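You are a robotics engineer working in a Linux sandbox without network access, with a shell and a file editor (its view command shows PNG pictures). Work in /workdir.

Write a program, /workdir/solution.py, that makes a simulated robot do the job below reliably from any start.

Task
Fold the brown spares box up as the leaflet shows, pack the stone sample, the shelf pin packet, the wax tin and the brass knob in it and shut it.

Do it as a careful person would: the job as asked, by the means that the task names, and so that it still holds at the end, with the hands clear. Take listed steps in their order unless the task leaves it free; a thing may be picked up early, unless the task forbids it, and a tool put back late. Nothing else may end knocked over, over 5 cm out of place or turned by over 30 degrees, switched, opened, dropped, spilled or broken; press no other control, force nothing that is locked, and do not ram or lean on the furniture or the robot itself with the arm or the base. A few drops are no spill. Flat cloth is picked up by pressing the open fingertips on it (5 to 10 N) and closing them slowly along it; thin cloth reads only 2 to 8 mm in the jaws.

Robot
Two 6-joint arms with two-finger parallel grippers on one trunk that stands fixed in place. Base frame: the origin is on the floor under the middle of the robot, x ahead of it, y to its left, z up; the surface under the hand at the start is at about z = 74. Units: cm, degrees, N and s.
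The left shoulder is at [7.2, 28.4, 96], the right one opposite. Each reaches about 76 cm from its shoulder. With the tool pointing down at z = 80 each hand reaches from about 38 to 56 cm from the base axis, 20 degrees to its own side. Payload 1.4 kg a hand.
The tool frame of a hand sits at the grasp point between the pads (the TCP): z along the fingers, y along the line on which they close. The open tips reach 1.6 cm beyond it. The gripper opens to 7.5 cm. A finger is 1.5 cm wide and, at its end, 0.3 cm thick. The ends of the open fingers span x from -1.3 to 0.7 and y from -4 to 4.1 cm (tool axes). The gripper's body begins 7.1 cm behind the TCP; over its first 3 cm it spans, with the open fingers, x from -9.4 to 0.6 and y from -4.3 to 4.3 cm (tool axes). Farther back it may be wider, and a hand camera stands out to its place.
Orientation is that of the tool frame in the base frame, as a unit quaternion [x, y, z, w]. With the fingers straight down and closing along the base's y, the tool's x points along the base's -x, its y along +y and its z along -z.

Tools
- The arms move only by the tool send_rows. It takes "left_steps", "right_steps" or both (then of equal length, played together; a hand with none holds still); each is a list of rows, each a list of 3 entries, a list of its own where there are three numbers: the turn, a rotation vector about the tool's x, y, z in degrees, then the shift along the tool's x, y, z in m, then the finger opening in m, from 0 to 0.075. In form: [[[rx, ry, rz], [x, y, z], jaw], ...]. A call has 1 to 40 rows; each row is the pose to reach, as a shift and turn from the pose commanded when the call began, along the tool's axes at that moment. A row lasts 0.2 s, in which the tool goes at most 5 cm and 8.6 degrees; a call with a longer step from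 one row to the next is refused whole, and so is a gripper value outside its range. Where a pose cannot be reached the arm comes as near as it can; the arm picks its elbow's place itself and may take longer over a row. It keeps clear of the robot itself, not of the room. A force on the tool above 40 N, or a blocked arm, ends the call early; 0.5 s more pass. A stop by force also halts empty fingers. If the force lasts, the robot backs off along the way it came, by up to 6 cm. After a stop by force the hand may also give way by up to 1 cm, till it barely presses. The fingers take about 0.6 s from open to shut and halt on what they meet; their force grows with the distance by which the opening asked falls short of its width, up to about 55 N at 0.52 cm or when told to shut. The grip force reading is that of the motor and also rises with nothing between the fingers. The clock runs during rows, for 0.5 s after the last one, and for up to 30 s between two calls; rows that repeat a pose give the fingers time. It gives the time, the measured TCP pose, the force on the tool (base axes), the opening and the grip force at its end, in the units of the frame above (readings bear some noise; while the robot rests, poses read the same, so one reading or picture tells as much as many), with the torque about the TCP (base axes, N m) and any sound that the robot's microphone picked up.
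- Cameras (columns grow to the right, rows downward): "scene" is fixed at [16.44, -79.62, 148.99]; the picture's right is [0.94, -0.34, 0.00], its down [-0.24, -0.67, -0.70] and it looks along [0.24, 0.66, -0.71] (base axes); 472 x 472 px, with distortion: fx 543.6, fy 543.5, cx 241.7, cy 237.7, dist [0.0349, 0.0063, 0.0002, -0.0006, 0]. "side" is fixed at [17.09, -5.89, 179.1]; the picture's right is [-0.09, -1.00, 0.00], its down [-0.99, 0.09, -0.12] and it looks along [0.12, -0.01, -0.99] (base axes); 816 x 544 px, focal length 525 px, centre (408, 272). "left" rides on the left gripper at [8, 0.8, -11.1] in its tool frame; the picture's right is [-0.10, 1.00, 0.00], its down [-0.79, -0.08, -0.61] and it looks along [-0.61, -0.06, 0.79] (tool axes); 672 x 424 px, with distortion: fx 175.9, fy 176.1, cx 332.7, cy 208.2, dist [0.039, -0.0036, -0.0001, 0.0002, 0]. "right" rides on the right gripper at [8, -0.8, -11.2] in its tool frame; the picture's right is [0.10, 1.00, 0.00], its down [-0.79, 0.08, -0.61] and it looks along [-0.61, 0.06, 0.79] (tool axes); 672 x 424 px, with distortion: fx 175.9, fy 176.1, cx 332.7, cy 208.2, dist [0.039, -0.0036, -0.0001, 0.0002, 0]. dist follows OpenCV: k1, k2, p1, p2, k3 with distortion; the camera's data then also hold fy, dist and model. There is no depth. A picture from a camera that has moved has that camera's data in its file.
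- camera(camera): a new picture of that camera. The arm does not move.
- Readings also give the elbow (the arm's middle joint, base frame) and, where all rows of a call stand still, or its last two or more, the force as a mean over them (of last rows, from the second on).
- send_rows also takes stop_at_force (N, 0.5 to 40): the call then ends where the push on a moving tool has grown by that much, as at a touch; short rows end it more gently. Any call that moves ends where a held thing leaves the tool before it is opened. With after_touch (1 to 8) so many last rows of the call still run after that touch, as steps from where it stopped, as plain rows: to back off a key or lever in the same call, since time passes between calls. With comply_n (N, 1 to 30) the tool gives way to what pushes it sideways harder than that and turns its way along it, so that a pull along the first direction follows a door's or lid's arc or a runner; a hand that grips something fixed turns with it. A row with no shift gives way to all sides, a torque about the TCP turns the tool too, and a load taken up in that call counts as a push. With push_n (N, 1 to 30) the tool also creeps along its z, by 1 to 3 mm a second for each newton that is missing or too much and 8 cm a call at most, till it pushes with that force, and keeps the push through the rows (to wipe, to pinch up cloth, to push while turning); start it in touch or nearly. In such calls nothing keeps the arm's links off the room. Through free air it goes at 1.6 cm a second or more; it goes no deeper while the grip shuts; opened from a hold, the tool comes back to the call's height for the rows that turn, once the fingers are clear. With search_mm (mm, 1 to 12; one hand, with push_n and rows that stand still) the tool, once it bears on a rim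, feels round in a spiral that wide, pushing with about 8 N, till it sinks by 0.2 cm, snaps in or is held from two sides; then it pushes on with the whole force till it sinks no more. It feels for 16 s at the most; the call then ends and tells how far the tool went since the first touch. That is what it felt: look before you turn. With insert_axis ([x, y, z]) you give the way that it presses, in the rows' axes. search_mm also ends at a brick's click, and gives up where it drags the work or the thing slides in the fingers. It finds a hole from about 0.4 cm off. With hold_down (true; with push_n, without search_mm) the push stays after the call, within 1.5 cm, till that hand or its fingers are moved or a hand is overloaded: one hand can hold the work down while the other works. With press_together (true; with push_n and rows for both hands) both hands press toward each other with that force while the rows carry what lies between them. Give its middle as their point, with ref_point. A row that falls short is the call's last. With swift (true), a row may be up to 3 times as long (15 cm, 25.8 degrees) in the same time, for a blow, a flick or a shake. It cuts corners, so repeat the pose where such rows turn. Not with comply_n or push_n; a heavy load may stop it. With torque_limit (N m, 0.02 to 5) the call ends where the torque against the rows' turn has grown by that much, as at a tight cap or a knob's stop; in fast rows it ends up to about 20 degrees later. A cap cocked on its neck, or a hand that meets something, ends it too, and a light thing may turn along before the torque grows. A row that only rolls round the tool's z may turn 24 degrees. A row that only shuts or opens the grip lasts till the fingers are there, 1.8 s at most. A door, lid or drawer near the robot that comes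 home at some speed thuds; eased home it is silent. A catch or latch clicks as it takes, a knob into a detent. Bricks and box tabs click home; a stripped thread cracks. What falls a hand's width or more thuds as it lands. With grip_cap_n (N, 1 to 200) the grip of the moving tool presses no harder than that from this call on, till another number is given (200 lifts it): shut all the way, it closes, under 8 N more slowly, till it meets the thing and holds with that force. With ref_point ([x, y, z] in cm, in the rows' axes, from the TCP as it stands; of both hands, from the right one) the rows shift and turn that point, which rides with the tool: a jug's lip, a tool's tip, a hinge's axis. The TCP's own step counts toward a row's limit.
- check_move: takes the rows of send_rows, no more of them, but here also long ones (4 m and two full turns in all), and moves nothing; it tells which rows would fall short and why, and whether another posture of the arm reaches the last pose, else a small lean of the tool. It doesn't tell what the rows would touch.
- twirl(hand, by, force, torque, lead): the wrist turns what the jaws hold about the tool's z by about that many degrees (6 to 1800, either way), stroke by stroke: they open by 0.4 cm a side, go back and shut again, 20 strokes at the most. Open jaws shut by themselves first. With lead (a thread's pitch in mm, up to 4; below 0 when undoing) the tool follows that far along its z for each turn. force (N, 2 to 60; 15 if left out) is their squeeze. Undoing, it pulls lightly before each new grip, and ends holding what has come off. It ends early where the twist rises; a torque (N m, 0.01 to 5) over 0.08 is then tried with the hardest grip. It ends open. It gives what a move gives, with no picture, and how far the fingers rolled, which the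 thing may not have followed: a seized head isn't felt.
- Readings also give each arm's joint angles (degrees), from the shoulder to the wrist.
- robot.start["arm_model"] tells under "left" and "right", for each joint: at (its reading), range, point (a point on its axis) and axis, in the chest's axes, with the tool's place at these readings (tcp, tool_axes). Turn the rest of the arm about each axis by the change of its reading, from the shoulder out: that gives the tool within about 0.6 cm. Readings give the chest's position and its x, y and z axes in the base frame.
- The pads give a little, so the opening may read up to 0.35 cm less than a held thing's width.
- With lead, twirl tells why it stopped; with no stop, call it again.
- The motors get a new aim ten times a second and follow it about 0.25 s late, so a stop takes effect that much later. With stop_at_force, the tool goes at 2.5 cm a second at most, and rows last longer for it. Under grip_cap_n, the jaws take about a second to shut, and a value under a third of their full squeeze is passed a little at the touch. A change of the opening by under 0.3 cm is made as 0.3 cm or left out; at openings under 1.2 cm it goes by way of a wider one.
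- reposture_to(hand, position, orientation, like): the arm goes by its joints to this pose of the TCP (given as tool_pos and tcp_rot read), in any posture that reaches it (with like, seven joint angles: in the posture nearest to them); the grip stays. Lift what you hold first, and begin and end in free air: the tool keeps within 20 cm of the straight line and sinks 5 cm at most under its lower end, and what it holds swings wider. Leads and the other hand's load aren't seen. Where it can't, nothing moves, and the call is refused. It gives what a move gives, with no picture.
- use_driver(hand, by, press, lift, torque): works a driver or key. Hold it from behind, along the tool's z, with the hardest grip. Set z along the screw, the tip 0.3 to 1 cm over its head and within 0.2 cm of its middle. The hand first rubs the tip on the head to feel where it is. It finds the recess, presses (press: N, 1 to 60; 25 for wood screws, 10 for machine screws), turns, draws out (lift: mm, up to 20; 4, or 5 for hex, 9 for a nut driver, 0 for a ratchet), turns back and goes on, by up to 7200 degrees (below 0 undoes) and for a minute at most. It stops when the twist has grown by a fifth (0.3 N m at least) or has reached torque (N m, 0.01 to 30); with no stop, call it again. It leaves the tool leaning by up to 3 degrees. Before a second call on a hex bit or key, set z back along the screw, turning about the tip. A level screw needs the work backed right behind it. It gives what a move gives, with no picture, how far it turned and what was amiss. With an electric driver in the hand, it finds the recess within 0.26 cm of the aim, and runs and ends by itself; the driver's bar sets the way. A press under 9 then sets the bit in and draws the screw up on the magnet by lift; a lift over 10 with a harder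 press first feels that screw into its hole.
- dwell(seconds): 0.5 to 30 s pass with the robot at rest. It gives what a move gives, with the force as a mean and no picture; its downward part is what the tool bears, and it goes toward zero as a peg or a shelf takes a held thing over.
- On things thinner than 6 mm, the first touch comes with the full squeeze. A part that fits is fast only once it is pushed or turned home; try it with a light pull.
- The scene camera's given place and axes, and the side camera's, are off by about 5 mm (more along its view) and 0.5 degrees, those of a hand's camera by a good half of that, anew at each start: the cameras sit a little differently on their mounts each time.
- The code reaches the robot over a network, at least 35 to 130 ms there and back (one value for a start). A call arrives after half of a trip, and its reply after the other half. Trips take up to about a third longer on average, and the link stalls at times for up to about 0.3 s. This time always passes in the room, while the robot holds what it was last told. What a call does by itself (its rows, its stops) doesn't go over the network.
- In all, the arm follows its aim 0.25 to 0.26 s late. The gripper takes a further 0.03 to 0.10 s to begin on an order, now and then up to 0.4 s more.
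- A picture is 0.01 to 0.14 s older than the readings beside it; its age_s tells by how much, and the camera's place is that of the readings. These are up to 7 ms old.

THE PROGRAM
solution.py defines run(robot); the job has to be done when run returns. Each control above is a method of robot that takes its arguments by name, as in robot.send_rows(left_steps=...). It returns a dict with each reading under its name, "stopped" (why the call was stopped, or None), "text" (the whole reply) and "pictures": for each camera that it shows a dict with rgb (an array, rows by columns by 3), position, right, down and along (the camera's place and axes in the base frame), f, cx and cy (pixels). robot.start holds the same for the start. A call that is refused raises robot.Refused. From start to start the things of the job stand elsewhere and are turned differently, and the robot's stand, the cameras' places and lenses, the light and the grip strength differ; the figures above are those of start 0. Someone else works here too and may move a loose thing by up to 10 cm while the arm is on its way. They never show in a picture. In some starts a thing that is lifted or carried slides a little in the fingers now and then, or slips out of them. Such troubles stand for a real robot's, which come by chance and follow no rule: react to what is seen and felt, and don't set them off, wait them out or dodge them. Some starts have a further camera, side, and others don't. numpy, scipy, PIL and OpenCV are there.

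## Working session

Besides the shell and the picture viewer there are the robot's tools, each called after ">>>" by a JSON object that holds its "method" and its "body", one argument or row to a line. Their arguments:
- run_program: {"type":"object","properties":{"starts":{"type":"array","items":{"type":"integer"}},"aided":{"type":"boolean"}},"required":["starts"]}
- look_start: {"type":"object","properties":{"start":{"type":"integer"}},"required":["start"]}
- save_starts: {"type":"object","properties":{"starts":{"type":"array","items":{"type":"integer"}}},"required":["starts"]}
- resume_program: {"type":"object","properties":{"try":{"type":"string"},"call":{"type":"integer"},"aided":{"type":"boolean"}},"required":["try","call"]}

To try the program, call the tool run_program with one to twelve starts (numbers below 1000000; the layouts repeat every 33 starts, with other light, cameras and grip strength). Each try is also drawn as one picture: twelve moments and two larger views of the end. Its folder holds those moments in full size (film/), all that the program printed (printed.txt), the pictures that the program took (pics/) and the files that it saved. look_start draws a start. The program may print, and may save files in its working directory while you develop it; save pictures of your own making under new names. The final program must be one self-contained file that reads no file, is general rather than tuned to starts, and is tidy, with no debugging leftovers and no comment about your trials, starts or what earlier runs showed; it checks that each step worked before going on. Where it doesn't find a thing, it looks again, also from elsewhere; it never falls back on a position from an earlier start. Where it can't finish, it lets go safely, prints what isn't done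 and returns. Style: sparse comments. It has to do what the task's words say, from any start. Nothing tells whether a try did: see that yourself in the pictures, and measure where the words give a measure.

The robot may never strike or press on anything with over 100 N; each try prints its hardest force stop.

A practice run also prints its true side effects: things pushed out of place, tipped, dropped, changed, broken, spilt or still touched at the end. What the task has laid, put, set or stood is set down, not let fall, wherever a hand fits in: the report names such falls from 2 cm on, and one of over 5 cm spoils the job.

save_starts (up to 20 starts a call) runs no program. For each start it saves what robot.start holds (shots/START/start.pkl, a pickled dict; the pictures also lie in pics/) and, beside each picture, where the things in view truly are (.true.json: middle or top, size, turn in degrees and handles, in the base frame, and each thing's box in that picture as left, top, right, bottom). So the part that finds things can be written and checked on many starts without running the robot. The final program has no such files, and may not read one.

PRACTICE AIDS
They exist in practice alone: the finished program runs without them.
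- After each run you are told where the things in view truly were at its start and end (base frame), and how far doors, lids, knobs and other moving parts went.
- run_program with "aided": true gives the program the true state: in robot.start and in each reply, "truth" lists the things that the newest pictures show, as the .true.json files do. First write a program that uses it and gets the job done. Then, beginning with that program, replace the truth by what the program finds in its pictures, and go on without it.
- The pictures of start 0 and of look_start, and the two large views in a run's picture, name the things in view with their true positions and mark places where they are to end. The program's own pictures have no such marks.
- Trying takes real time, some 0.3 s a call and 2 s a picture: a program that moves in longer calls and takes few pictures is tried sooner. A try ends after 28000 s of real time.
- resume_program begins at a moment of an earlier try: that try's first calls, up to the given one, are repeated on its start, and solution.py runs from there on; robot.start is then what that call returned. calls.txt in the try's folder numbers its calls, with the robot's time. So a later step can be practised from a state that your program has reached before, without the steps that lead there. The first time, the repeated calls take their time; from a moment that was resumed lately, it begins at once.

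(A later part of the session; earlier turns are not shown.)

```bash
cd /workdir && cat src/c_vision.py
```

```text
# ---------------------------------------------------------------- pictures

def table_grid(xs, ys, step, height=0):
    return np.dstack(np.meshgrid(np.arange(*xs, step, float), np.arange(*ys, step, float), TABLE + height))


def camera_pose(picture):
    return pose(squared_up(np.transpose([picture['right'], picture['down'], picture['along']])), picture['position'])


class View:
    """An undistorted picture as colour cues, measured against the colour of the table."""

    def __init__(self, picture, camera, hidden=(), white=None):
        self.camera = camera
        self.f = np.array([picture['f'], picture.get('fy', picture['f'])])
        self.centre = np.array([picture['cx'], picture['cy']])
        K = np.array([[self.f[0], 0, self.centre[0]], [0, self.f[1], self.centre[1]], [0, 0, 1]])
        rgb = np.dstack([picture['rgb'], np.ones_like(picture['rgb'][..., 0])]).astype(np.float32)
        rgb = cv2.undistort(rgb, K, np.array(picture.get('dist', np.zeros(5)), float))
        known = (rgb[..., 3] > 0.99).astype(np.uint8)
        for points in hidden:
            self.paint(known, points, 0)
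        self.known = cv2.erode(known, np.ones((7, 7), np.uint8), borderValue=0).astype(np.float32)
        r, g, b = np.log(cv2.GaussianBlur(rgb[..., :3], (0, 0), 0.7) + 3).transpose(2, 0, 1)
        self.cues = np.dstack([r - g, g - b, (r + g + b) / 3])
        self.white = self.table_colour() if white is None else white
        self.cues -= self.white
        card = np.clip(self.cues[..., 0] / 0.21 + self.cues[..., 1] / 0.53, -0.1, 1.1)
        sure = self.known * np.clip((self.cues[..., 2] + self.white[2] - 2.6) / 0.6, 0, 1)
        self.vote = cv2.resize(np.clip(4 * card - 2, -1, 1) * sure, None, fx=0.5, fy=0.5, interpolation=cv2.INTER_AREA)
        slopes = [cv2.Sobel(cv2.GaussianBlur(m, (0, 0), 0.6), cv2.CV_32F, *d, scale=1 / 8)
                  for m in (card, self.cues[..., 2]) for d in ((1, 0), (0, 1))]
        self.slopes = np.dstack(slopes) * self.known[..., None]

    def local(self, points):
        return (np.asarray(points, float) - self.camera[:3, 3]) @ self.camera[:3, :3]

    def pixels(self, points):
        c = self.local(points)
        return self.centre + self.f * c[..., :2] / np.maximum(c[..., 2:], 1e-3)

    def rays(self, pixels):
        xy = (pixels - self.centre) / self.f
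        return np.concatenate([xy, np.ones_like(xy[..., :1])], -1) @ self.camera[:3, :3].T

    def paint(self, canvas, points, value, scale=1.0):
        """Fills the outline of a convex solid."""
        c = self.local(points)
        ahead = c[:, 2] > 1.5
        if not ahead.any():
            return
        a, b = c[ahead][:, None], c[~ahead][None]
        c = np.r_[c[ahead], (a + (b - a) * (a[..., 2:] - 1.5) / (a[..., 2:] - b[..., 2:])).reshape(-1, 3)]
        uv = (self.centre + 0.5 + self.f * c[:, :2] / c[:, 2:]) * scale - 0.5
        cv2.fillConvexPoly(canvas, cv2.convexHull(np.round(uv * 16).astype(np.int32)), value, cv2.LINE_8, 4)

    @staticmethod
    def pick(image, pixels):
        uv = np.atleast_3d(pixels).astype(np.float32)
        return cv2.remap(image, uv[..., 0], uv[..., 1], cv2.INTER_LINEAR)

    def from_above(self, image, points):
        pixels = (self.pixels(points) + 0.5) * len(image) / len(self.known) - 0.5
        return self.pick(image, np.where(self.local(points)[..., 2:] > 1, pixels, -9).clip(-9, 9999))

    def table_colour(self):
        grid = table_grid((28, 62), (-50, 50), 1)
        cues = self.from_above(self.cues, grid)[self.from_above(self.known, grid) > 0.99]
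        if len(cues) < 100:
            return np.float32([0.05, 0.19, 5.1])
        cues = cues[cues[:, 2] >= np.percentile(cues[:, 2], 40)]
        cues = cues[cues[:, 0] < np.percentile(cues[:, 0], 20) + 0.07]
        unclipped = cues[cues[:, 2] < 5.4]
        return np.median(unclipped if len(unclipped) > 50 else cues, 0)


# ---------------------------------------------------------------- fitting the box to pictures

Edges = namedtuple('Edges', 'panel point pixel normal rim weight')


def first_hits(panels, origin, rays):
    """Index (-1 for none) and depth of the first panel on each ray."""
    o = np.einsum('pi,pij->pj', origin - panels[:, :3, 3], panels[:, :3, :3])
    d = rays @ panels[:, :3, :3]
    t = (CARD / 2 - o[:, 2:]) / (d[..., 2] + 1e-9)
    xy = o[:, None, :2] + t[..., None] * d[..., :2]
    inside = (BOUNDS[..., :2] @ xy.transpose(0, 2, 1) + BOUNDS[..., 2:]).max(1) <= 0
    t = np.where(inside & (t > 0), t, 1e6)
    depth = t.min(0)
    return np.where(depth < 1e6, t.argmin(0), -1), depth


def visible_edges(view, panels, among=None):
    """The model's edge points that the view should show, against the background (rim) or other card."""
    keep = np.flatnonzero(np.ones(len(EDGE_PANEL)) if among is None else among[EDGE_PANEL])
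    k = EDGE_PANEL[keep]
    R = panels[k, :3, :3]
    point = np.einsum('nij,nj->ni', R[..., :2], EDGE_POINT[keep]) + R[..., 2] * CARD / 2 + panels[k, :3, 3]
    along, out = (np.einsum('nij,nj->ni', R[..., :2], v[keep]) for v in (EDGE_ALONG, EDGE_OUT))
    sight = np.cross(along, point - view.camera[:3, 3])
    point += R[..., 2] * CARD * 0.4 * np.tanh(3 * (sight * R[..., 2]).sum(1) / ((sight * out).sum(1) + 1e-9))[:, None]
    pixel, depth = view.pixels(point), view.local(point)[:, 2]
    tangent = (view.pixels(point + 0.1 * along) - pixel) * 8
    length = norm(tangent, axis=1) + 1e-9
    normal = np.c_[tangent[:, 1], -tangent[:, 0]] / length[:, None]
    normal *= np.sign(((view.pixels(point + 0.1 * out) - pixel) * normal).sum(1))[:, None]
    ok = (depth > 3) & (view.pick(view.known, pixel.clip(-9, 9999)[None])[0] > 0.99)
    k, point, pixel, depth, normal, length = (v[ok] for v in (k, point, pixel, depth, normal, length))
    probes = pixel + np.array([-2, 2, 4.0])[:, None, None] * normal
    hit, far = (v.reshape(3, -1) for v in first_hits(panels, view.camera[:3, 3], view.rays(probes).reshape(-1, 3)))
    rim = hit[1] < 0
    bend = abs((panels[k, :3, 2] * panels[hit[1], :3, 2]).sum(1))
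    ok = (hit[0] == k) & (hit[1] == hit[2]) & (hit[1] != k) & (far[1] > depth - 0.8)
    ok &= rim | (bend < 0.85) | (far[1] > depth + 2)
    weight = np.minimum(length, 8) / 8 * np.where(rim | (far[1] > depth + 1), 1, 0.5)
    return Edges(*(v[ok] for v in (k, point, pixel, normal, rim, weight)))


def edge_strength(view, edges, steps):
    g = view.pick(view.slopes, edges.pixel[:, None] + steps[:, None] * edges.normal[:, None])
    card, light = ((g[..., i:i + 2] * edges.normal[:, None]).sum(-1) for i in (0, 2))
    return np.where(edges.rim[:, None], -card / 0.16, abs(light) / 0.05)


def area_score(views, panels):
    total = 0
    for view in views:
        canvas = np.zeros(view.vote.shape, np.uint8)
        for P, corners in zip(panels, CORNERS):
            view.paint(canvas, apply(P, corners), 1, 0.5)
        total += cv2.mean(view.vote, canvas)[0] * cv2.countNonZero(canvas)
    return total


def edge_score(views, panels, among=None):
    total = 0
    for view in views:
        edges = visible_edges(view, panels, among)
        if len(edges.panel):
            strength = edge_strength(view, edges, np.arange(-2, 2.1)) * [0.7, 0.9, 1, 0.9, 0.7]
            total += edges.weight @ (strength.max(1).clip(0, 1) - 0.4)
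    return total


def climb(score, start, steps, rounds=3):
    """Pattern search for the best score."""
    x, steps = np.array(start, float), np.diag(np.array(steps, float))
    best = score(x)
    for _ in range(rounds):
        for _ in range(8):
            before = best
            for d in np.r_[steps, -steps]:
                s = score(x + d)
                if s > best:
                    best, x = s, x + d
            if best == before:
                break
        steps = steps / 2
    return x, best


def refine(views, box, angles, hinges, box_sd, camera_sd, reach):
    """Draws the model's edges onto those in the pictures; the cameras may give a little too."""
    angles, n = dict(angles), 6 + len(hinges)
    sd = np.r_[box_sd, [15] * len(hinges), np.tile(np.repeat(camera_sd, 3), len(views))]
    moved, support = np.zeros(len(sd)), np.zeros((len(NAMES), 2))
    for r in reach:
        panels, rows, misses, weights = placed(box, angles), [], [], []
        support[:] = 0
        for i, view in enumerate(views):
            e = visible_edges(view, panels)
            if not len(e.panel):
                continue
            steps = np.arange(-r - 1, r + 1.1, 0.5)
            g = edge_strength(view, e, steps)
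            peak = (np.minimum(g, 1 + 0.1 * g) * np.exp(-0.3 * (steps / r) ** 2)).argmax(1)
            near = g * (abs(steps - steps[peak, None]) <= 2)
            w = np.maximum(near - 0.6 * near.max(1, keepdims=True), 0) + 1e-9
            miss, found = w @ steps / w.sum(1), near.max(1) > 0.4
            c, m = view.local(e.point), e.normal * view.f
            pull = np.c_[m, -(m * c[:, :2]).sum(1) / c[:, 2]] / c[:, 2:] @ view.camera[:3, :3].T
            J = np.zeros((len(miss), len(sd)))
            J[:, :6] = np.c_[pull, np.radians(np.cross(e.point - box[:3, 3], pull))]
            for j, name in enumerate(hinges):
                P, p = panels[NAMES.index(name)], PANELS[name]
                speed = np.cross(P[:3, :2] @ p.axis, e.point - apply(P, (*p.pivot, CARD / 2)))
                J[:, 6 + j] = np.radians((speed * pull).sum(1)) * MOVES[name][e.panel]
            J[:, n + 6 * i:n + 6 * i + 6] = -np.c_[pull, np.radians(np.cross(e.point - view.camera[:3, 3], pull))]
            rows.append(J), misses.append(miss), weights.append(e.weight * found * np.where(e.rim, 1, 0.6))
            np.add.at(support, e.panel, np.c_[e.weight * found * (abs(miss) < 1.8), e.weight])
        if not rows:
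            break
        J, miss, weight = (np.concatenate(v) for v in (rows, misses, weights))
        step = np.zeros(len(sd))
        for scale in np.maximum([r / 2, r / 3, r / 4, r / 4], 1):
            w = weight / (1 + ((miss - J @ step) / scale) ** 2) ** 2 / scale ** 2
            spread = inv((J.T * w) @ J + np.diag(sd ** -2.0))
            step = spread @ ((J.T * w) @ miss - moved / sd ** 2)
        moved += step
        box = nudged(box, step[:6])
        for name, d in zip(hinges, step[6:]):
            angles[name] = angles.get(name, 0) + d
        for view, i in zip(views, range(n, len(sd), 6)):
            view.camera, view.spread = nudged(view.camera, step[i:i + 6]), spread[i:i + 6, i:i + 6]
    return box, angles, dict(zip(NAMES, support))


ON_TABLE = (2, 2, 0.02, 0.3, 0.3, 6)


def fit_box(views, box, angles, spans):
    """Pose and crease angles from a guess. spans gives, for each crease that is sought, its range."""
    angles = dict(angles)

    def scan(name, candidates):
        def score(a):
            panels = placed(box, {**angles, name: a})
            return edge_score(views, panels, MOVES[name]) + area_score(views, panels) / 25 - abs(a - angles[name]) / 40
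        angles[name] = max(candidates, key=score)

    for name in spans:
        angles.setdefault(name, 0)
    for size in (1.0, 0.5):
        x, _ = climb(lambda x: area_score(views, placed(box @ pose(rz(x[2]), (x[0], x[1], 0)), angles)),
                     (0, 0, 0), (size, size, 3 * size))
        box = box @ pose(rz(x[2]), (x[0], x[1], 0))
        for name, (low, high) in spans.items():
            scan(name, sweep(low, high, 4))
        box, angles, support = refine(views, box, angles, list(spans), ON_TABLE, (0.1, 0.25), (6, 4, 3))
    return box, angles, support


def blank_guesses(views):
    """The likeliest pose of the flat blank, and the likeliest one that is turned end for end."""
    grid = table_grid((0, 90), (-60, 60), 1)
    votes = sum(view.from_above(view.vote, grid) for view in views).clip(-2, 2)
    found = []
    for yaw in range(0, 360, 3):
        stencil = np.zeros((65, 65), np.float32)
        for corners in CORNERS:
            cv2.fillConvexPoly(stencil, np.int32(((corners @ rz(yaw).T)[:, :2] + 32) * 16), 1, cv2.LINE_8, 4)
        score = cv2.filter2D(votes, -1, stencil, borderType=cv2.BORDER_CONSTANT)
        found.append((score.max(), yaw, grid.reshape(-1, 3)[score.argmax(), :2]))
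    best = max(found, key=lambda f: f[0])
    other = max((f for f in found if abs(wrap(f[1] - best[1])) > 160), key=lambda f: f[0])
    return [flat(*xy, yaw) for _, yaw, xy in (best, other)]


def align(view, box, rough):
    """Moves the view's camera till the flat blank fits. Gives the edge points that fit, and those that should."""
    start, panels = view.camera, placed(box, {})

    def score(x):
        view.camera = nudged(start, x)
        return area_score([view], panels)
    if rough:
        view.camera = nudged(start, climb(score, np.zeros(6), (1, 1, 0.3, 2, 2, 2))[0])
    support = refine([view], box, {}, [], [1e-3] * 6, (1.5, 4), (10, 8, 6, 4, 3, 3))[2]
    return sum(support.values())


# ---------------------------------------------------------------- finding the things and the leaflet

# size: width (in the jaws), length, height; pinch: height of the fingertips, least and most opening, force in N;
# slot: place and turn of the hand in the box
Thing = namedtuple('Thing', 'size round pinch slot')
THINGS = {
    'stone sample': Thing((5, 7, 1.8), False, (0.5, 4.4, 5.4, 25), (2.3, 4.4, 90)),
    'shelf pin packet': Thing((5.4, 4, 1.8), False, (0.5, 3.4, 5.8, 8), (-2.9, 3.8, 0)),
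    'wax tin': Thing((5, 5, 1.9), True, (0.5, 4.4, 5.4, 15), (2.3, -4.8, 90)),
    'brass knob': Thing((3.4, 3.4, 2), True, (1.15, 1.1, 2.3, 20), (-2.9, -3.8, 0)),
}


def ramp(x, zero, one):
    return np.clip((x - zero) / (one - zero), 0, 1)


def likeness(view, name):
    """How much each pixel looks like the thing (0 to 1); with no name, like the table or the card."""
    red, yellow, light = cv2.split(view.cues)
    if name == 'stone sample':
        return ramp(light, -0.5, -0.75) * ramp(abs(red + 0.02), 0.2, 0.1) * ramp(yellow, 0.06, -0.02)
    if name == 'shelf pin packet':
        return ramp(red + yellow, -0.25, -0.55)
    if name == 'wax tin':
        return ramp(yellow, -0.02, -0.08) * ramp(red, -0.2, -0.1) * ramp(light, -0.85, -0.55)
    if name == 'brass knob':
        return ramp(yellow - 0.5 * red, 0.2, 0.38)
    return ramp(yellow, -0.09, -0.03) * ramp(light, -1.2, -0.8) * ramp(yellow - 0.5 * red, 0.38, 0.2)


def solid(name):
    """Corners of the thing, with its width along y."""
    (width, length, height), is_round = THINGS[name][:2]
    if not is_round:
        return np.array([(x * length / 2, y * width / 2, z) for x in (-1, 1) for y in (-1, 1) for z in (0, height)])
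    rings = ((1.5, 0), (1.7, 0.4), (0.8, 2)) if name == 'brass knob' else ((2.45, 1.1), (2.45, 1.9))
    return np.array([(r * cos(a), r * sin(a), z) for r, z in rings for a in range(0, 360, 20)])


def radius(name):
    return norm(solid(name)[:, :2], axis=1).max()


def disc(reach, size):
    return (np.hypot(*np.mgrid[-size:size + 1, -size:size + 1]) <= reach).astype(np.float32)


def find_thing(views, name, xs=(19, 76), ys=(-56, 56)):
    """The thing's pose on the table, or None."""
    width, length, height = THINGS[name].size
    grid = table_grid((xs[0] - 8, xs[1] + 8), (ys[0] - 8, ys[1] + 8), 0.5, 0.6 * height)
    maps = [likeness(view, name) * view.known for view in views]
    sums = np.zeros((*grid.shape[:2], 3), np.float32)
    for view, like in zip(views, maps):
        weight = np.minimum(1, 40 / norm(grid - view.camera[:3, 3], axis=2, keepdims=True)) ** 2
        sums += weight * view.from_above(np.dstack([like, likeness(view, None) * view.known, view.known]), grid)
    inside, around = (cv2.filter2D(sums, -1, k / k.sum()) for k in
                      (disc(min(width, length) - 0.6, 16), disc(2 * radius(name) + 5, 16) - disc(2 * radius(name) + 2, 16)))
    score = inside[..., 0] / (inside[..., 2] + 0.04) * ramp(around[..., 1] / (around[..., 2] + 0.02), 0.3, 0.9)
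    score = score[16:-16, 16:-16]
    if score.max() < 0.3:
        return None
    spot = grid[16:-16, 16:-16].reshape(-1, 3)[score.argmax()]
    corners, votes = solid(name), [2 * like - view.known for view, like in zip(views, maps)]

    def cover(x, images):
        total = 0
        for view, image in zip(views, images):
            canvas = np.zeros(image.shape, np.uint8)
            view.paint(canvas, apply(flat(*x), corners), 1)
            total += cv2.mean(image, canvas)[0] * cv2.countNonZero(canvas)
        return total
    turns = [0] if THINGS[name].round else range(0, 180, 15)
    x = max(((*spot[:2], yaw) for yaw in turns), key=lambda x: cover(x, votes))
    x = climb(lambda x: cover(x, votes), x, (0.5, 0.5, 8), 4)[0]
    share = cover(x, maps) / max(cover(x, [view.known for view in views]), 60)
    return flat(*x) if share > 0.55 else None


def table_map(views, grid):
    """The share of the views in which each point looks like bare table or card."""
    sums = sum(view.from_above(np.dstack([likeness(view, None) * view.known, view.known]), grid) for view in views)
    return sums[..., 0] / (sums[..., 1] + 0.1)


def leaflet_foot(views, beyond):
    """The x at which the free table ends ahead of the robot; it is known to be free up to beyond."""
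    grid = table_grid((beyond, 90), (-14, 14), 0.25)
    known = sum(view.from_above(view.known, grid) for view in views).sum(0)
    other = sum(view.from_above(view.known * ramp(view.cues[..., 1], -0.01, -0.06), grid) for view in views).sum(0)
    ends = (other > 0.3 * known) | (known < 20)
    lasting = np.convolve(ends, np.ones(6), 'valid') == 6
    return grid[0, lasting.argmax() if lasting.any() else -1, 0]
```

```bash
cd /workdir && cat src/d_cell.py src/e_things.py src/f_blank.py src/z_run.py
```

```text
# ---------------------------------------------------------------- moving and looking

WORLD = np.eye(4)
Shot = namedtuple('Shot', 'camera view nominal q reading')
Sighting = namedtuple('Sighting', 'shot placing camera weight')
ARM_SPREAD = [1, 1, 1, 4, 4, 4] + [0.25] * 3 + [0.3] * 3 + [0.4, 0.4, 1, 0.5]


def at(R, p, jaw=None):
    return pose(R, p), jaw


class Cell:
    """The two arms and the cameras, with what is known of the box."""

    def __init__(self, robot):
        self.robot = robot
        self.arms = {hand: Arm(hand, robot.start) for hand in HANDS}
        self.scene_errors, self.whites = np.zeros(6), {}
        self.sightings, self.placings = [], []
        self.box, self.angles, self.clicks = WORLD, {}, 0
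        self.things, self.table, self.limit = {}, None, None

    def note(self, reply):
        for arm in self.arms.values():
            arm.read(reply)
        self.clicks += sum(line.count('click') for line in reply['text'].splitlines() if line.startswith('heard'))
        return reply

    def wait(self, seconds):
        self.note(self.robot.dwell(seconds=seconds))

    def jump(self, hand, P):
        """Goes through free air to a pose in the base frame, which also sets the commanded pose anew."""
        arm = self.arms[hand]
        q = arm.solve(P, arm.q)
        tool = arm.chain(q)[0]
        self.note(self.robot.reposture_to(hand=hand, position=tool[:3, 3].tolist(),
                                          orientation=Rotation.from_matrix(tool[:3, :3]).as_quat().tolist()))
        arm.sent, arm.q_sent, arm.aim, arm.heading, arm.offset = tool, q, P, np.zeros(6), np.zeros(3)

    def plan(self, ways, speed, spin, jaw_speed):
        """Rows that take the hands, in step, along straight lines through their (pose, jaw) waypoints."""
        rows = [{hand: (self.arms[hand].aim, self.arms[hand].q_sent, self.arms[hand].jaw) for hand in ways}]
        for i in range(max(map(len, ways.values()))):
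            legs, n = {}, 1
            for hand, way in ways.items():
                (A, _, jaw), (B, to_jaw) = rows[-1][hand], way[min(i, len(way) - 1)]
                to_jaw = jaw if to_jaw is None else to_jaw
                legs[hand] = A, B, jaw, to_jaw
                n = max(n, *apart(A, B) / (speed, spin), abs(to_jaw - jaw) / jaw_speed)
            for k in sweep(0, 1, 1.001 / n)[1:]:
                row = {}
                for hand, (A, B, jaw, to_jaw) in legs.items():
                    arm, P = self.arms[hand], blend(A, B, k)
                    row[hand] = P, arm.solve(shift(*arm.offset) @ P, rows[-1][hand][1]), jaw + (to_jaw - jaw) * k
                rows.append(row)
        return rows[1:]

    def move_both(self, ways, frame=None, speed=3, spin=6, jaw_speed=2, hold=0, **options):
        """Moves the hands through waypoints, which are in the box frame unless another is given."""
        frame = self.box if frame is None else frame
        rows = self.plan({hand: [(frame @ P, jaw) for P, jaw in way] for hand, way in ways.items()},
                         speed, spin, jaw_speed)
        rows += rows[-1:] * hold
        while rows:
            steps = {hand + '_steps': self.steps(hand, rows[:40]) for hand in ways}
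            reply = self.note(self.robot.send_rows(**steps, **options))
            stopped = reply['stopped'] or ('out of reach' if 'out of reach' in reply['text'] else None)
            if not stopped:
                rows = rows[40:]
                continue
            for hand in ways:
                self.arms[hand].resync()
            reached = re.search(r'row (\d+)', stopped)
            if 'left the tool' not in stopped or not reached:
                raise Trouble(f'a move was stopped: {stopped}')
            rest = rows[max(int(reached[1]) - 1, 0):] or rows[-1:]
            rows = self.plan({hand: [row[hand][::2] for row in rest] for hand in ways}, speed, spin, OPEN)

    def reaches(self, ways, frame=WORLD):
        try:
            self.plan({hand: [(frame @ P, jaw) for P, jaw in way] for hand, way in ways.items()}, 4, 10, OPEN)
        except Unreachable:
            return False
        return True

    def move(self, hand, *way, **how):
        self.move_both({hand: way}, **how)

    def steps(self, hand, rows):
        arm = self.arms[hand]
        origin = inv(arm.sent)
        poses = [origin @ arm.command(*row[hand]) for row in rows]
        return [[turn_of(D[:3, :3]).tolist(), (D[:3, 3] / 100).tolist(), float(np.clip(row[hand][2], 0, OPEN)) / 100]
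                for D, row in zip(poses, rows)]

    def settle(self, hand, gain=1.0, limit=2.0):
        """Moves on by what the hand is short of its aim."""
        arm = self.arms[hand]
        arm.trim(gain, limit)
        self.move(hand, (arm.aim, None), frame=WORLD, hold=1)

    def relax(self, *hands):
        for hand in hands:
            self.arms[hand].offset = np.zeros(3)

    def aim(self, hand):
        return inv(self.box) @ self.arms[hand].aim

    def tip(self, hand):
        return (inv(self.box) @ self.arms[hand].now())[:3, 3]

    def camera_of(self, shot, errors=None):
        if shot.camera == 'scene':
            return nudged(shot.nominal, self.scene_errors if errors is None else errors)
        arm = self.arms[shot.camera]
        return arm.true_camera(shot.q, shot.reading, shot.nominal, arm.errors if errors is None else errors)

    def shoot(self, camera):
        picture = self.robot.camera(camera=camera)['pictures'][camera]
        hidden = [BEAM]
        for hand, arm in self.arms.items():
            gripper, links = arm.silhouette()
            hidden += gripper if hand == camera else gripper + links
        arm = self.arms.get(camera)
        shot = Shot(camera, None, camera_pose(picture), arm and arm.q, arm and arm.reading)
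        view = View(picture, self.camera_of(shot), hidden, self.whites.get(camera))
        self.whites[camera] = view.white
        return shot._replace(view=view)

    def views(self, cameras=('scene', *HANDS)):
        return [self.shoot(camera).view for camera in cameras]

    def calibrate(self, shots):
        """Takes shots of the flat blank where it now lies, and fits the errors of arms and cameras to all so far."""
        earlier = self.sightings
        self.placings.append([*self.box[:2, 3], yaw_of(self.box)])
        for rough in (True, False):
            self.sightings = list(earlier)
            for shot in shots:
                shot.view.camera = self.camera_of(shot)
                good, due = align(shot.view, self.box, rough)
                if good > max(25, 0.55 * due):
                    spread = 2 * shot.view.spread + np.diag(np.repeat([0.08, 0.2], 3) ** 2)
                    self.sightings.append(Sighting(shot._replace(view=None), len(self.placings) - 1,
                                                   inv(self.box) @ shot.view.camera, inv(np.linalg.cholesky(spread))))
            self.fit_errors()
        for shot in shots:
            shot.view.camera = self.camera_of(shot)
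        seen = [s.shot.camera for s in self.sightings[len(earlier):]]
        if min(seen.count(hand) for hand in HANDS) < 2:
            raise Trouble('the flat box is not seen well enough')

    def fit_errors(self):
        def split(x):
            return dict(zip((*HANDS, 'scene'), np.split(x[:38], (16, 32)))), x[38:].reshape(-1, 3)

        def misses(x):
            errors, placings = split(x)
            seen = [s.weight @ difference(flat(*placings[s.placing]) @ s.camera,
                                          self.camera_of(s.shot, errors[s.shot.camera])) for s in self.sightings]
            seen = [miss / (1 + miss @ miss / 30) ** 0.25 for miss in seen]
            return np.concatenate([*seen, x[:38] / (ARM_SPREAD * 2 + [0.6] * 6), (x[38:] - start[38:]) / 10])

        start = np.concatenate([arm.errors for arm in self.arms.values()] + [self.scene_errors, *self.placings])
        errors, placings = split(least_squares(misses, start, ftol=1e-3, max_nfev=15).x)
        for hand, arm in self.arms.items():
            arm.errors = errors[hand]
            arm.aim = arm.true_tool(arm.q_sent, arm.chain(arm.q_sent)[0], arm.errors) @ TIP
        self.scene_errors, self.placings = errors['scene'], list(placings)
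        self.box = flat(*placings[-1])


def ready(cell):
    """Both hands beside the box, looking at it."""
    cell.relax(*HANDS)
    cell.move_both({hand: [at(lean(hand, 10, 0, 90), (34, g * 21, TABLE + 13), OPEN)] for hand, g in SIDE.items()},
                   WORLD, hold=1)


def tour(cell, poses, frame=None):
    """Shots by both hands from mirrored poses (lean angles, place)."""
    shots = []
    for angles, (x, y, z) in poses:
        cell.move_both({hand: [at(lean(hand, *angles), (x, g * y, z), OPEN)] for hand, g in SIDE.items()},
                       frame, hold=1)
        shots += [cell.shoot(hand) for hand in HANDS]
    return shots


def locate(cell, spans=None):
    cell.box, cell.angles, support = fit_box(cell.views(), cell.box, cell.angles, spans or {})
    cell.box = flat(*cell.box[:2, 3], yaw_of(cell.box))
    return support


# ---------------------------------------------------------------- handling the things

SURVEY = [((0, 0, 0), (33, 17, 98)), ((10, 22, 25), (42, 16, 98)), ((-10, 5, -15), (38, 32, 98)),
          ((15, 0, 75), (33, 20, 94))]


def raised(P, height):
    return shift(z=height) @ P


def home(hand, jaw=None):
    return at(lean(hand, 0, 0, 15), (34, SIDE[hand] * 25, TABLE + 15), jaw)


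def spot_near(cell, views, name, where, within):
    x, y = where[:2, 3]
    return find_thing(views, name, (x - within, x + within), (y - within, y + within))


def search(cell, names):
    """Looks the table over, from more and more places, till these things are found."""
    views = []
    for stop in SURVEY:
        views += [shot.view for shot in tour(cell, [stop], WORLD)] + cell.views(['scene'])
        cell.things.update({name: find_thing(views, name) for name in names})
        if all(cell.things[name] is not None for name in names):
            return
    raise Trouble('the ' + ' and the '.join(name for name in names if cell.things[name] is None) + ' cannot be found')


def leeway(cell, name, P):
    """The room that the open gripper at P has from the table, the other things and the raised card."""
    points = apply(P, gripper_skin(OPEN))
    low = points[points[:, 2] < TABLE + 2.4]
    gaps = [norm(low[:, :2] - where[:2, 3], axis=1).min() - radius(other)
            for other, where in cell.things.items() if other != name and where is not None]
    if cell.angles:
        gaps.append(card_distance(placed(cell.box, cell.angles), points[points[:, 2] > TABLE + 1.5]).min() - 0.5)
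    return min(gaps + [2]) if points[:, 2].min() > TABLE + 0.1 else -9


def bearing(cell, hand, where):
    x, y, _ = where[:3, 3] - cell.arms[hand].points[0]
    return np.degrees(np.arctan2(y, x))


def grasps(cell, hand, name, tilts, crosswise):
    """Fingertip poses in the thing's frame that take it by its sides, the handiest first."""
    where, thing = cell.things[name], THINGS[name]
    found = []
    for yaw in range(0, 360, 15 if thing.round else 90 if crosswise and thing.size[1] < 6 else 180):
        twist = wrap(yaw_of(where) + yaw - bearing(cell, hand, where))
        for tilt in tilts:
            for roll in (0, -np.sign(twist) * 10) if tilt else (0,):
                height = thing.pinch[0] + 0.4 * sin(tilt) + 0.05 * abs(roll)
                G = pose(rz(yaw)) @ pose(rx(-roll) @ ry(-tilt) @ DOWN, (0.6 * sin(tilt), 0, height))
                room = leeway(cell, name, where @ G)
                if room > -0.5 and abs(twist) < 135:
                    found.append((abs(tilt) + 2 * abs(roll) + abs(twist) / 8 + 40 * max(0, 1 - room), G))
    return [G for _, G in sorted(found, key=lambda f: f[0])]


def approach(cell, hand, name, tilts, crosswise):
    """Brings the open hand over the thing and gives the grasp, or None if there is none within reach."""
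    for G in grasps(cell, hand, name, tilts, crosswise):
        P = cell.things[name] @ G
        for way in [(raised(P, 9), OPEN)], [home(hand, OPEN), (raised(P, 9), OPEN)]:
            if cell.reaches({hand: way + [(P, OPEN), (raised(shift(0.4) @ P, 3), OPEN)]}):
                cell.move(hand, *way, frame=WORLD, hold=1)
                return G
    return None


def pull_in(cell, hand, name):
    """Draws a thing that lies too far or too near for a grasp along with the fingertips."""
    where = cell.things[name]
    way_in = np.array([38, SIDE[hand] * 33, TABLE]) - where[:3, 3]
    along, length = way_in / norm(way_in), min(norm(way_in), 11)
    rim = -(solid(name) @ where[:3, :3].T @ along).min()
    leans = [(rz(bearing(cell, hand, where)) @ ry(-tilt) @ DOWN, tilt) for tilt in (20, 32, 42, 48)]
    for R, tilt in leans + [(lean(hand, 0, -25, 90), 25)]:
        behind = rim + 1.8 + 1.6 * sin(tilt) / cos(tilt)
        start, end = (pose(R, where[:3, 3] + d * along + (0, 0, 0.9)) for d in (-behind, length - behind + 1))
        down, pull = [home(hand, 2), (raised(start, 6), 2), (raised(start, 2), 2)], [(start, 2), (end, 2)]
        if cell.reaches({hand: down + pull}):
            cell.move(hand, *down, frame=WORLD)
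            cell.move(hand, *pull, frame=WORLD, speed=1)
            cell.move(hand, (shift(*-along) @ end, 2), (raised(end, 9), OPEN), frame=WORLD, hold=1)
            cell.things[name] = spot_near(cell, cell.views([hand]), name, shift(*along * length / 2) @ where, 12)
            return
    raise Trouble(f'the {name} is out of reach')


def pick(cell, name, tilts=(0,), crosswise=False):
    """Takes the thing by its sides, still on the table. Gives the hand and the grasp."""
    _, least, most, force = THINGS[name].pinch
    for _ in range(6):
        if cell.things[name] is None:
            search(cell, [name])
        hand = 'left' if cell.things[name][1, 3] > 0 else 'right'
        arm = cell.arms[hand]
        cell.relax(hand)
        G = approach(cell, hand, name, tilts, crosswise)
        if G is None:
            pull_in(cell, hand, name)
            continue
        for height, within in (3, 1.5), (2.6, 0.8):
            before = cell.things[name]
            seen = cell.things[name] = spot_near(cell, cell.views([hand]), name, before, 13)
            if seen is None:
                break
            swing = 0 if THINGS[name].round else wrap(yaw_of(seen) - yaw_of(before), 180)
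            seen = cell.things[name] = flat(*seen[:2, 3], yaw_of(before) + swing)
            if apart(seen, before)[0] > within or abs(swing) > 12 or not cell.reaches({hand: [(seen @ G, OPEN)]}):
                break
            cell.move(hand, (raised(seen @ G, height), OPEN), frame=WORLD, speed=2, hold=1)
            arm.trim()
        else:
            cell.move(hand, (seen @ G, OPEN), frame=WORLD, speed=0.6, hold=1)
            if arm.miss()[2] > -0.7:
                cell.move(hand, (seen @ G, 0), frame=WORLD, hold=4, grip_cap_n=force)
                if least < arm.width < most:
                    cell.relax(hand)
                    return hand, G
                cell.move(hand, (arm.aim, OPEN), frame=WORLD, hold=1)
        cell.move(hand, (shift(z=TABLE + 9 - arm.aim[2, 3]) @ arm.aim, OPEN), frame=WORLD)
    raise Trouble(f'the {name} could not be taken')


def carry(cell, hand, name, way, **how):
    """Moves a held thing, and checks that it is still in the fingers."""
    cell.move(hand, *[(P, 0) for P in way], frame=WORLD, **how)
    if cell.arms[hand].width < THINGS[name].pinch[1] - 0.4:
        cell.things[name] = None
        raise Trouble(f'the {name} slipped out of the fingers')


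def set_down(cell, hand, name, P, gap):
    """Lowers the held thing from just above to the fingertip pose P, and lets it go."""
    arm = cell.arms[hand]
    arm.trim()
    carry(cell, hand, name, [raised(P, 0.05)], speed=1, hold=1)
    jaw = min(arm.width + gap, OPEN)
    cell.move(hand, (P, jaw), frame=WORLD, hold=2)
    cell.relax(hand)
    cell.move(hand, (raised(P, 8), jaw), frame=WORLD, hold=1)


def park(cell, name, is_free):
    """Sets a thing aside, where it is out of the way and easy to take again."""
    hand, G = pick(cell, name, (0, 12, 24, 34, 43), True)
    where, g = cell.things[name], SIDE[hand]
    others = [P[:2, 3] for other, P in cell.things.items() if other != name and P is not None]
    spots = [np.array((x, g * y)) for x in range(28, 52, 2) for y in range(26, 47, 2)]
    spots = [p for p in spots if is_free(p, radius(name) + 1) and all(norm(p - q) > 10 for q in others)]
    for p in sorted(spots, key=lambda p: norm(p - where[:2, 3]) + norm(p - (38, g * 30))):
        heading = yaw_of((where @ G)[:3, :3] @ DOWN)
        for swing in sorted((0, -heading / 2, -heading), key=lambda a: abs(heading + a)):
            goal = flat(*p, yaw_of(where) + swing)
            way = [raised(where @ G, 2.8), raised(goal @ G, 2.8)]
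            if cell.reaches({hand: [(P, 0) for P in way + [goal @ G, raised(goal @ G, 8)]]}):
                carry(cell, hand, name, way, speed=2, hold=1)
                set_down(cell, hand, name, goal @ G, OPEN)
                cell.things[name] = spot_near(cell, cell.views([hand]), name, goal, 6)
                cell.move(hand, home(hand, OPEN), frame=WORLD)
                return
    set_down(cell, hand, name, where @ G, OPEN)
    raise Trouble(f'there is no room to set the {name} aside')


# ---------------------------------------------------------------- laying the blank out

TABLE_GRID = table_grid((0, 80), (-70, 70), 1)
MIDDLE = shift(6)


def survey(cell):
    """Finds the blank, the things and the free table, and learns the errors of the arms."""
    for hand in sorted(HANDS, key=lambda h: SIDE[h] * cell.arms[h].reading[1, 3]):
        cell.jump(hand, pose(DOWN, (30, SIDE[hand] * 20, 97)))
    shots = [cell.shoot('scene')] + tour(cell, SURVEY, WORLD) + [cell.shoot('scene')]
    views = [shot.view for shot in shots]

    def fit(box):
        total = 0
        for shot in shots:
            shot.view.camera = cell.camera_of(shot)
            good, due = align(shot.view, box, True)
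            total += 2 * good - due
        return total
    cell.box = max(blank_guesses(views), key=fit)
    cell.calibrate(shots)
    cell.limit = leaflet_foot(views, far_extent(cell.box, {}) - 1) - 1.2
    cell.things = {name: find_thing(views, name) for name in THINGS}
    cell.table = table_map(views, TABLE_GRID) > 0.55
    for name, where in cell.things.items():
        if where is not None:
            cell.table |= norm(TABLE_GRID - where[:3, 3], axis=2) < radius(name) + 3


def work_place(cell):
    return flat(min(39, cell.limit - far_extent(WORLD, {})), 0, 0)


def stroke(box, goal, limit, most):
    """Poses of the blank on its way toward the goal, turning by so much at the most."""
    swing = np.clip(wrap(yaw_of(goal) - yaw_of(box)), -most, most)
    a, b = (box @ MIDDLE)[:2, 3], (goal @ MIDDLE)[:2, 3]
    path = [flat(*a + k * (b - a), yaw_of(box) + k * swing) @ inv(MIDDLE) for k in np.linspace(0, 1, 9)]
    return [box] + [shift(min(0, limit - far_extent(P, {}))) @ P for P in path[1:]]


def clear_table(cell):
    """Sets aside what lies where the blank and the hands will go, or is awkward to reach."""
    path = [cell.box]
    for _ in range(4):
        path += stroke(path[-1], work_place(cell), cell.limit, 56)
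    swept = np.concatenate([placed(P, {}) for P in path]).reshape(len(path), -1, 4, 4)

    def out_of_the_way(p, room):
        return abs(p[1]) - room > 23 and all(card_distance(panels, [(*p, TABLE)])[0] > room + 1.5 for panels in swept)

    def is_free(p, room):
        return out_of_the_way(p, room) and cell.table[norm(TABLE_GRID[..., :2] - p, axis=2) < room + 1].all()

    missing = [name for name, P in cell.things.items() if P is None]
    if missing:
        search(cell, missing)
    cell.move_both({hand: [home(hand, OPEN)] for hand in HANDS}, WORLD)
    for name in sorted(THINGS, key=lambda n: -abs(cell.things[n][1, 3])):
        p = cell.things[name][:2, 3]
        if not out_of_the_way(p, radius(name)) or norm(abs(p) - (6, 30)) > 46:
            park(cell, name, is_free)


def press_spots(box, swing, widest):
    """Two spots on the blank, far apart, that lie left and right of each other halfway through a turn."""
    pivot = np.array([np.clip(apply(inv(box), (36, 0, TABLE))[0], -3, 15), 0, 0])
    ring, panels = [(2 * cos(a), 2 * sin(a), 0) for a in range(0, 360, 45)], placed(WORLD, {})
    spots = {}
    for hand, g in SIDE.items():
        line = [pivot + rz(-yaw_of(box) - swing / 2) @ (0, g * r, 0) for r in np.arange(widest, 6, -1)]
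        spots[hand] = next((p for p in line if card_distance(panels, p + ring).max() < 0.3), line[-1])
    return spots


def drag(cell, goal):
    """One stroke toward the goal with two fingertips pressed on the flat blank."""
    def ways(*stops):
        return {hand: [at(lean(hand, 15), apply(P, spots[hand]) + (0, 0, z), 0) for P, z in stops] for hand in HANDS}

    for widest, most in (17, 56), (14, 40), (12, 25), (9, 15):
        path = stroke(cell.box, goal, cell.limit, most)
        spots = press_spots(cell.box, wrap(yaw_of(path[-1]) - yaw_of(cell.box)), widest)
        if cell.reaches(ways((cell.box, 7), *[(P, -0.5) for P in path], (path[-1], 5))):
            break
    cell.move_both(ways((cell.box, 7), (cell.box, 1.5)), WORLD)
    cell.move_both(ways((cell.box, -0.5)), WORLD, speed=0.7, hold=1)
    for hand, arm in cell.arms.items():
        arm.offset = np.array([0, 0, cell.tip(hand)[2] - 0.35])
    cell.move_both(ways(*[(P, 0) for P in path]), WORLD, speed=1.2, hold=1)
    for arm in cell.arms.values():
        arm.offset[:2] = arm.miss()[:2].clip(-1.5, 1.5) * 0.7
    cell.move_both(ways((path[-1], 0)), WORLD, hold=1)
    for arm in cell.arms.values():
        arm.offset[:2] = 0
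    cell.move_both(ways((path[-1], 0), (path[-1], 5)), WORLD)
    cell.box = path[-1]


def lay_out(cell):
    """Slides and turns the blank to the place where both hands can work on it."""
    goal = work_place(cell)
    for _ in range(8):
        x, y, _, _, _, yaw = difference(goal, cell.box)
        if -1 < x < 1.2 and abs(y) < 2 and abs(yaw) < 4:
            return
        drag(cell, goal)
        ready(cell)
        locate(cell)
    raise Trouble('the flat box does not slide into place')


CLOSE_UPS = [((10, 0, 0), (-4, 12, 16)), ((45, -10, 0), (-2, 12, 8)), ((20, 10, 45), (0, 12, 10)),
             ((15, 0, 90), (-4, 13, 8)), ((5, 10, 10), (4, 9, 9)), ((30, 0, -20), (-2, 9, 10))]


def close_look(cell):
    shots = tour(cell, CLOSE_UPS)
    ready(cell)
    cell.calibrate(shots + [cell.shoot('scene')])
    for roll, y in (15, 8), (55, 9):
        ways = lambda *zs: {hand: [at(lean(hand, roll), (0, g * y, z), 0) for z in zs] for hand, g in SIDE.items()}
        cell.move_both(ways(6, 1.5))
        cell.move_both(ways(-0.4), speed=0.7, hold=1)
        cell.move_both(ways(6))
    ready(cell)


# ---------------------------------------------------------------- the job

STEPS = [('survey', survey), ('clear', clear_table), ('lay', lay_out), ('close', close_look)]


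def withdraw(cell):
    """Lets go of the box and brings both hands clear of it."""
    cell.relax(*HANDS)
    for hand, arm in cell.arms.items():
        arm.resync()
        cell.move(hand, (arm.aim, min(arm.width + 2.5, OPEN)), frame=WORLD, jaw_speed=0.7, hold=1, grip_cap_n=200)
    for hand in sorted(HANDS, key=lambda h: -cell.arms[h].aim[2, 3]):
        P, g = cell.arms[hand].aim, SIDE[hand]
        rest = pose(lean(hand, 10, 0, 45), (33, g * 27, TABLE + 18))
        exits = [P @ shift(z=-d) for d in (8, 5, 2, 0)]
        ways = [[out, shift(0, g * aside, max(0, TABLE + top - out[2, 3])) @ out, rest]
                for top, aside in ((14, 3), (9, 6), (0, 0)) for out in exits]
        way = next((way for way in ways if cell.reaches({hand: [(Q, None) for Q in way]})), [])
        if way:
            cell.move(hand, *[(Q, None) for Q in way], frame=WORLD, speed=2)
        cell.jump(hand, rest)


def carry_out(cell, step):
    label, action, *arguments = step
    for tries_left in range(3, -1, -1):
        try:
            return action(cell, *arguments)
        except Trouble as trouble:
            print(f'{label}: {trouble}')
            if not tries_left:
                raise
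            withdraw(cell)
```

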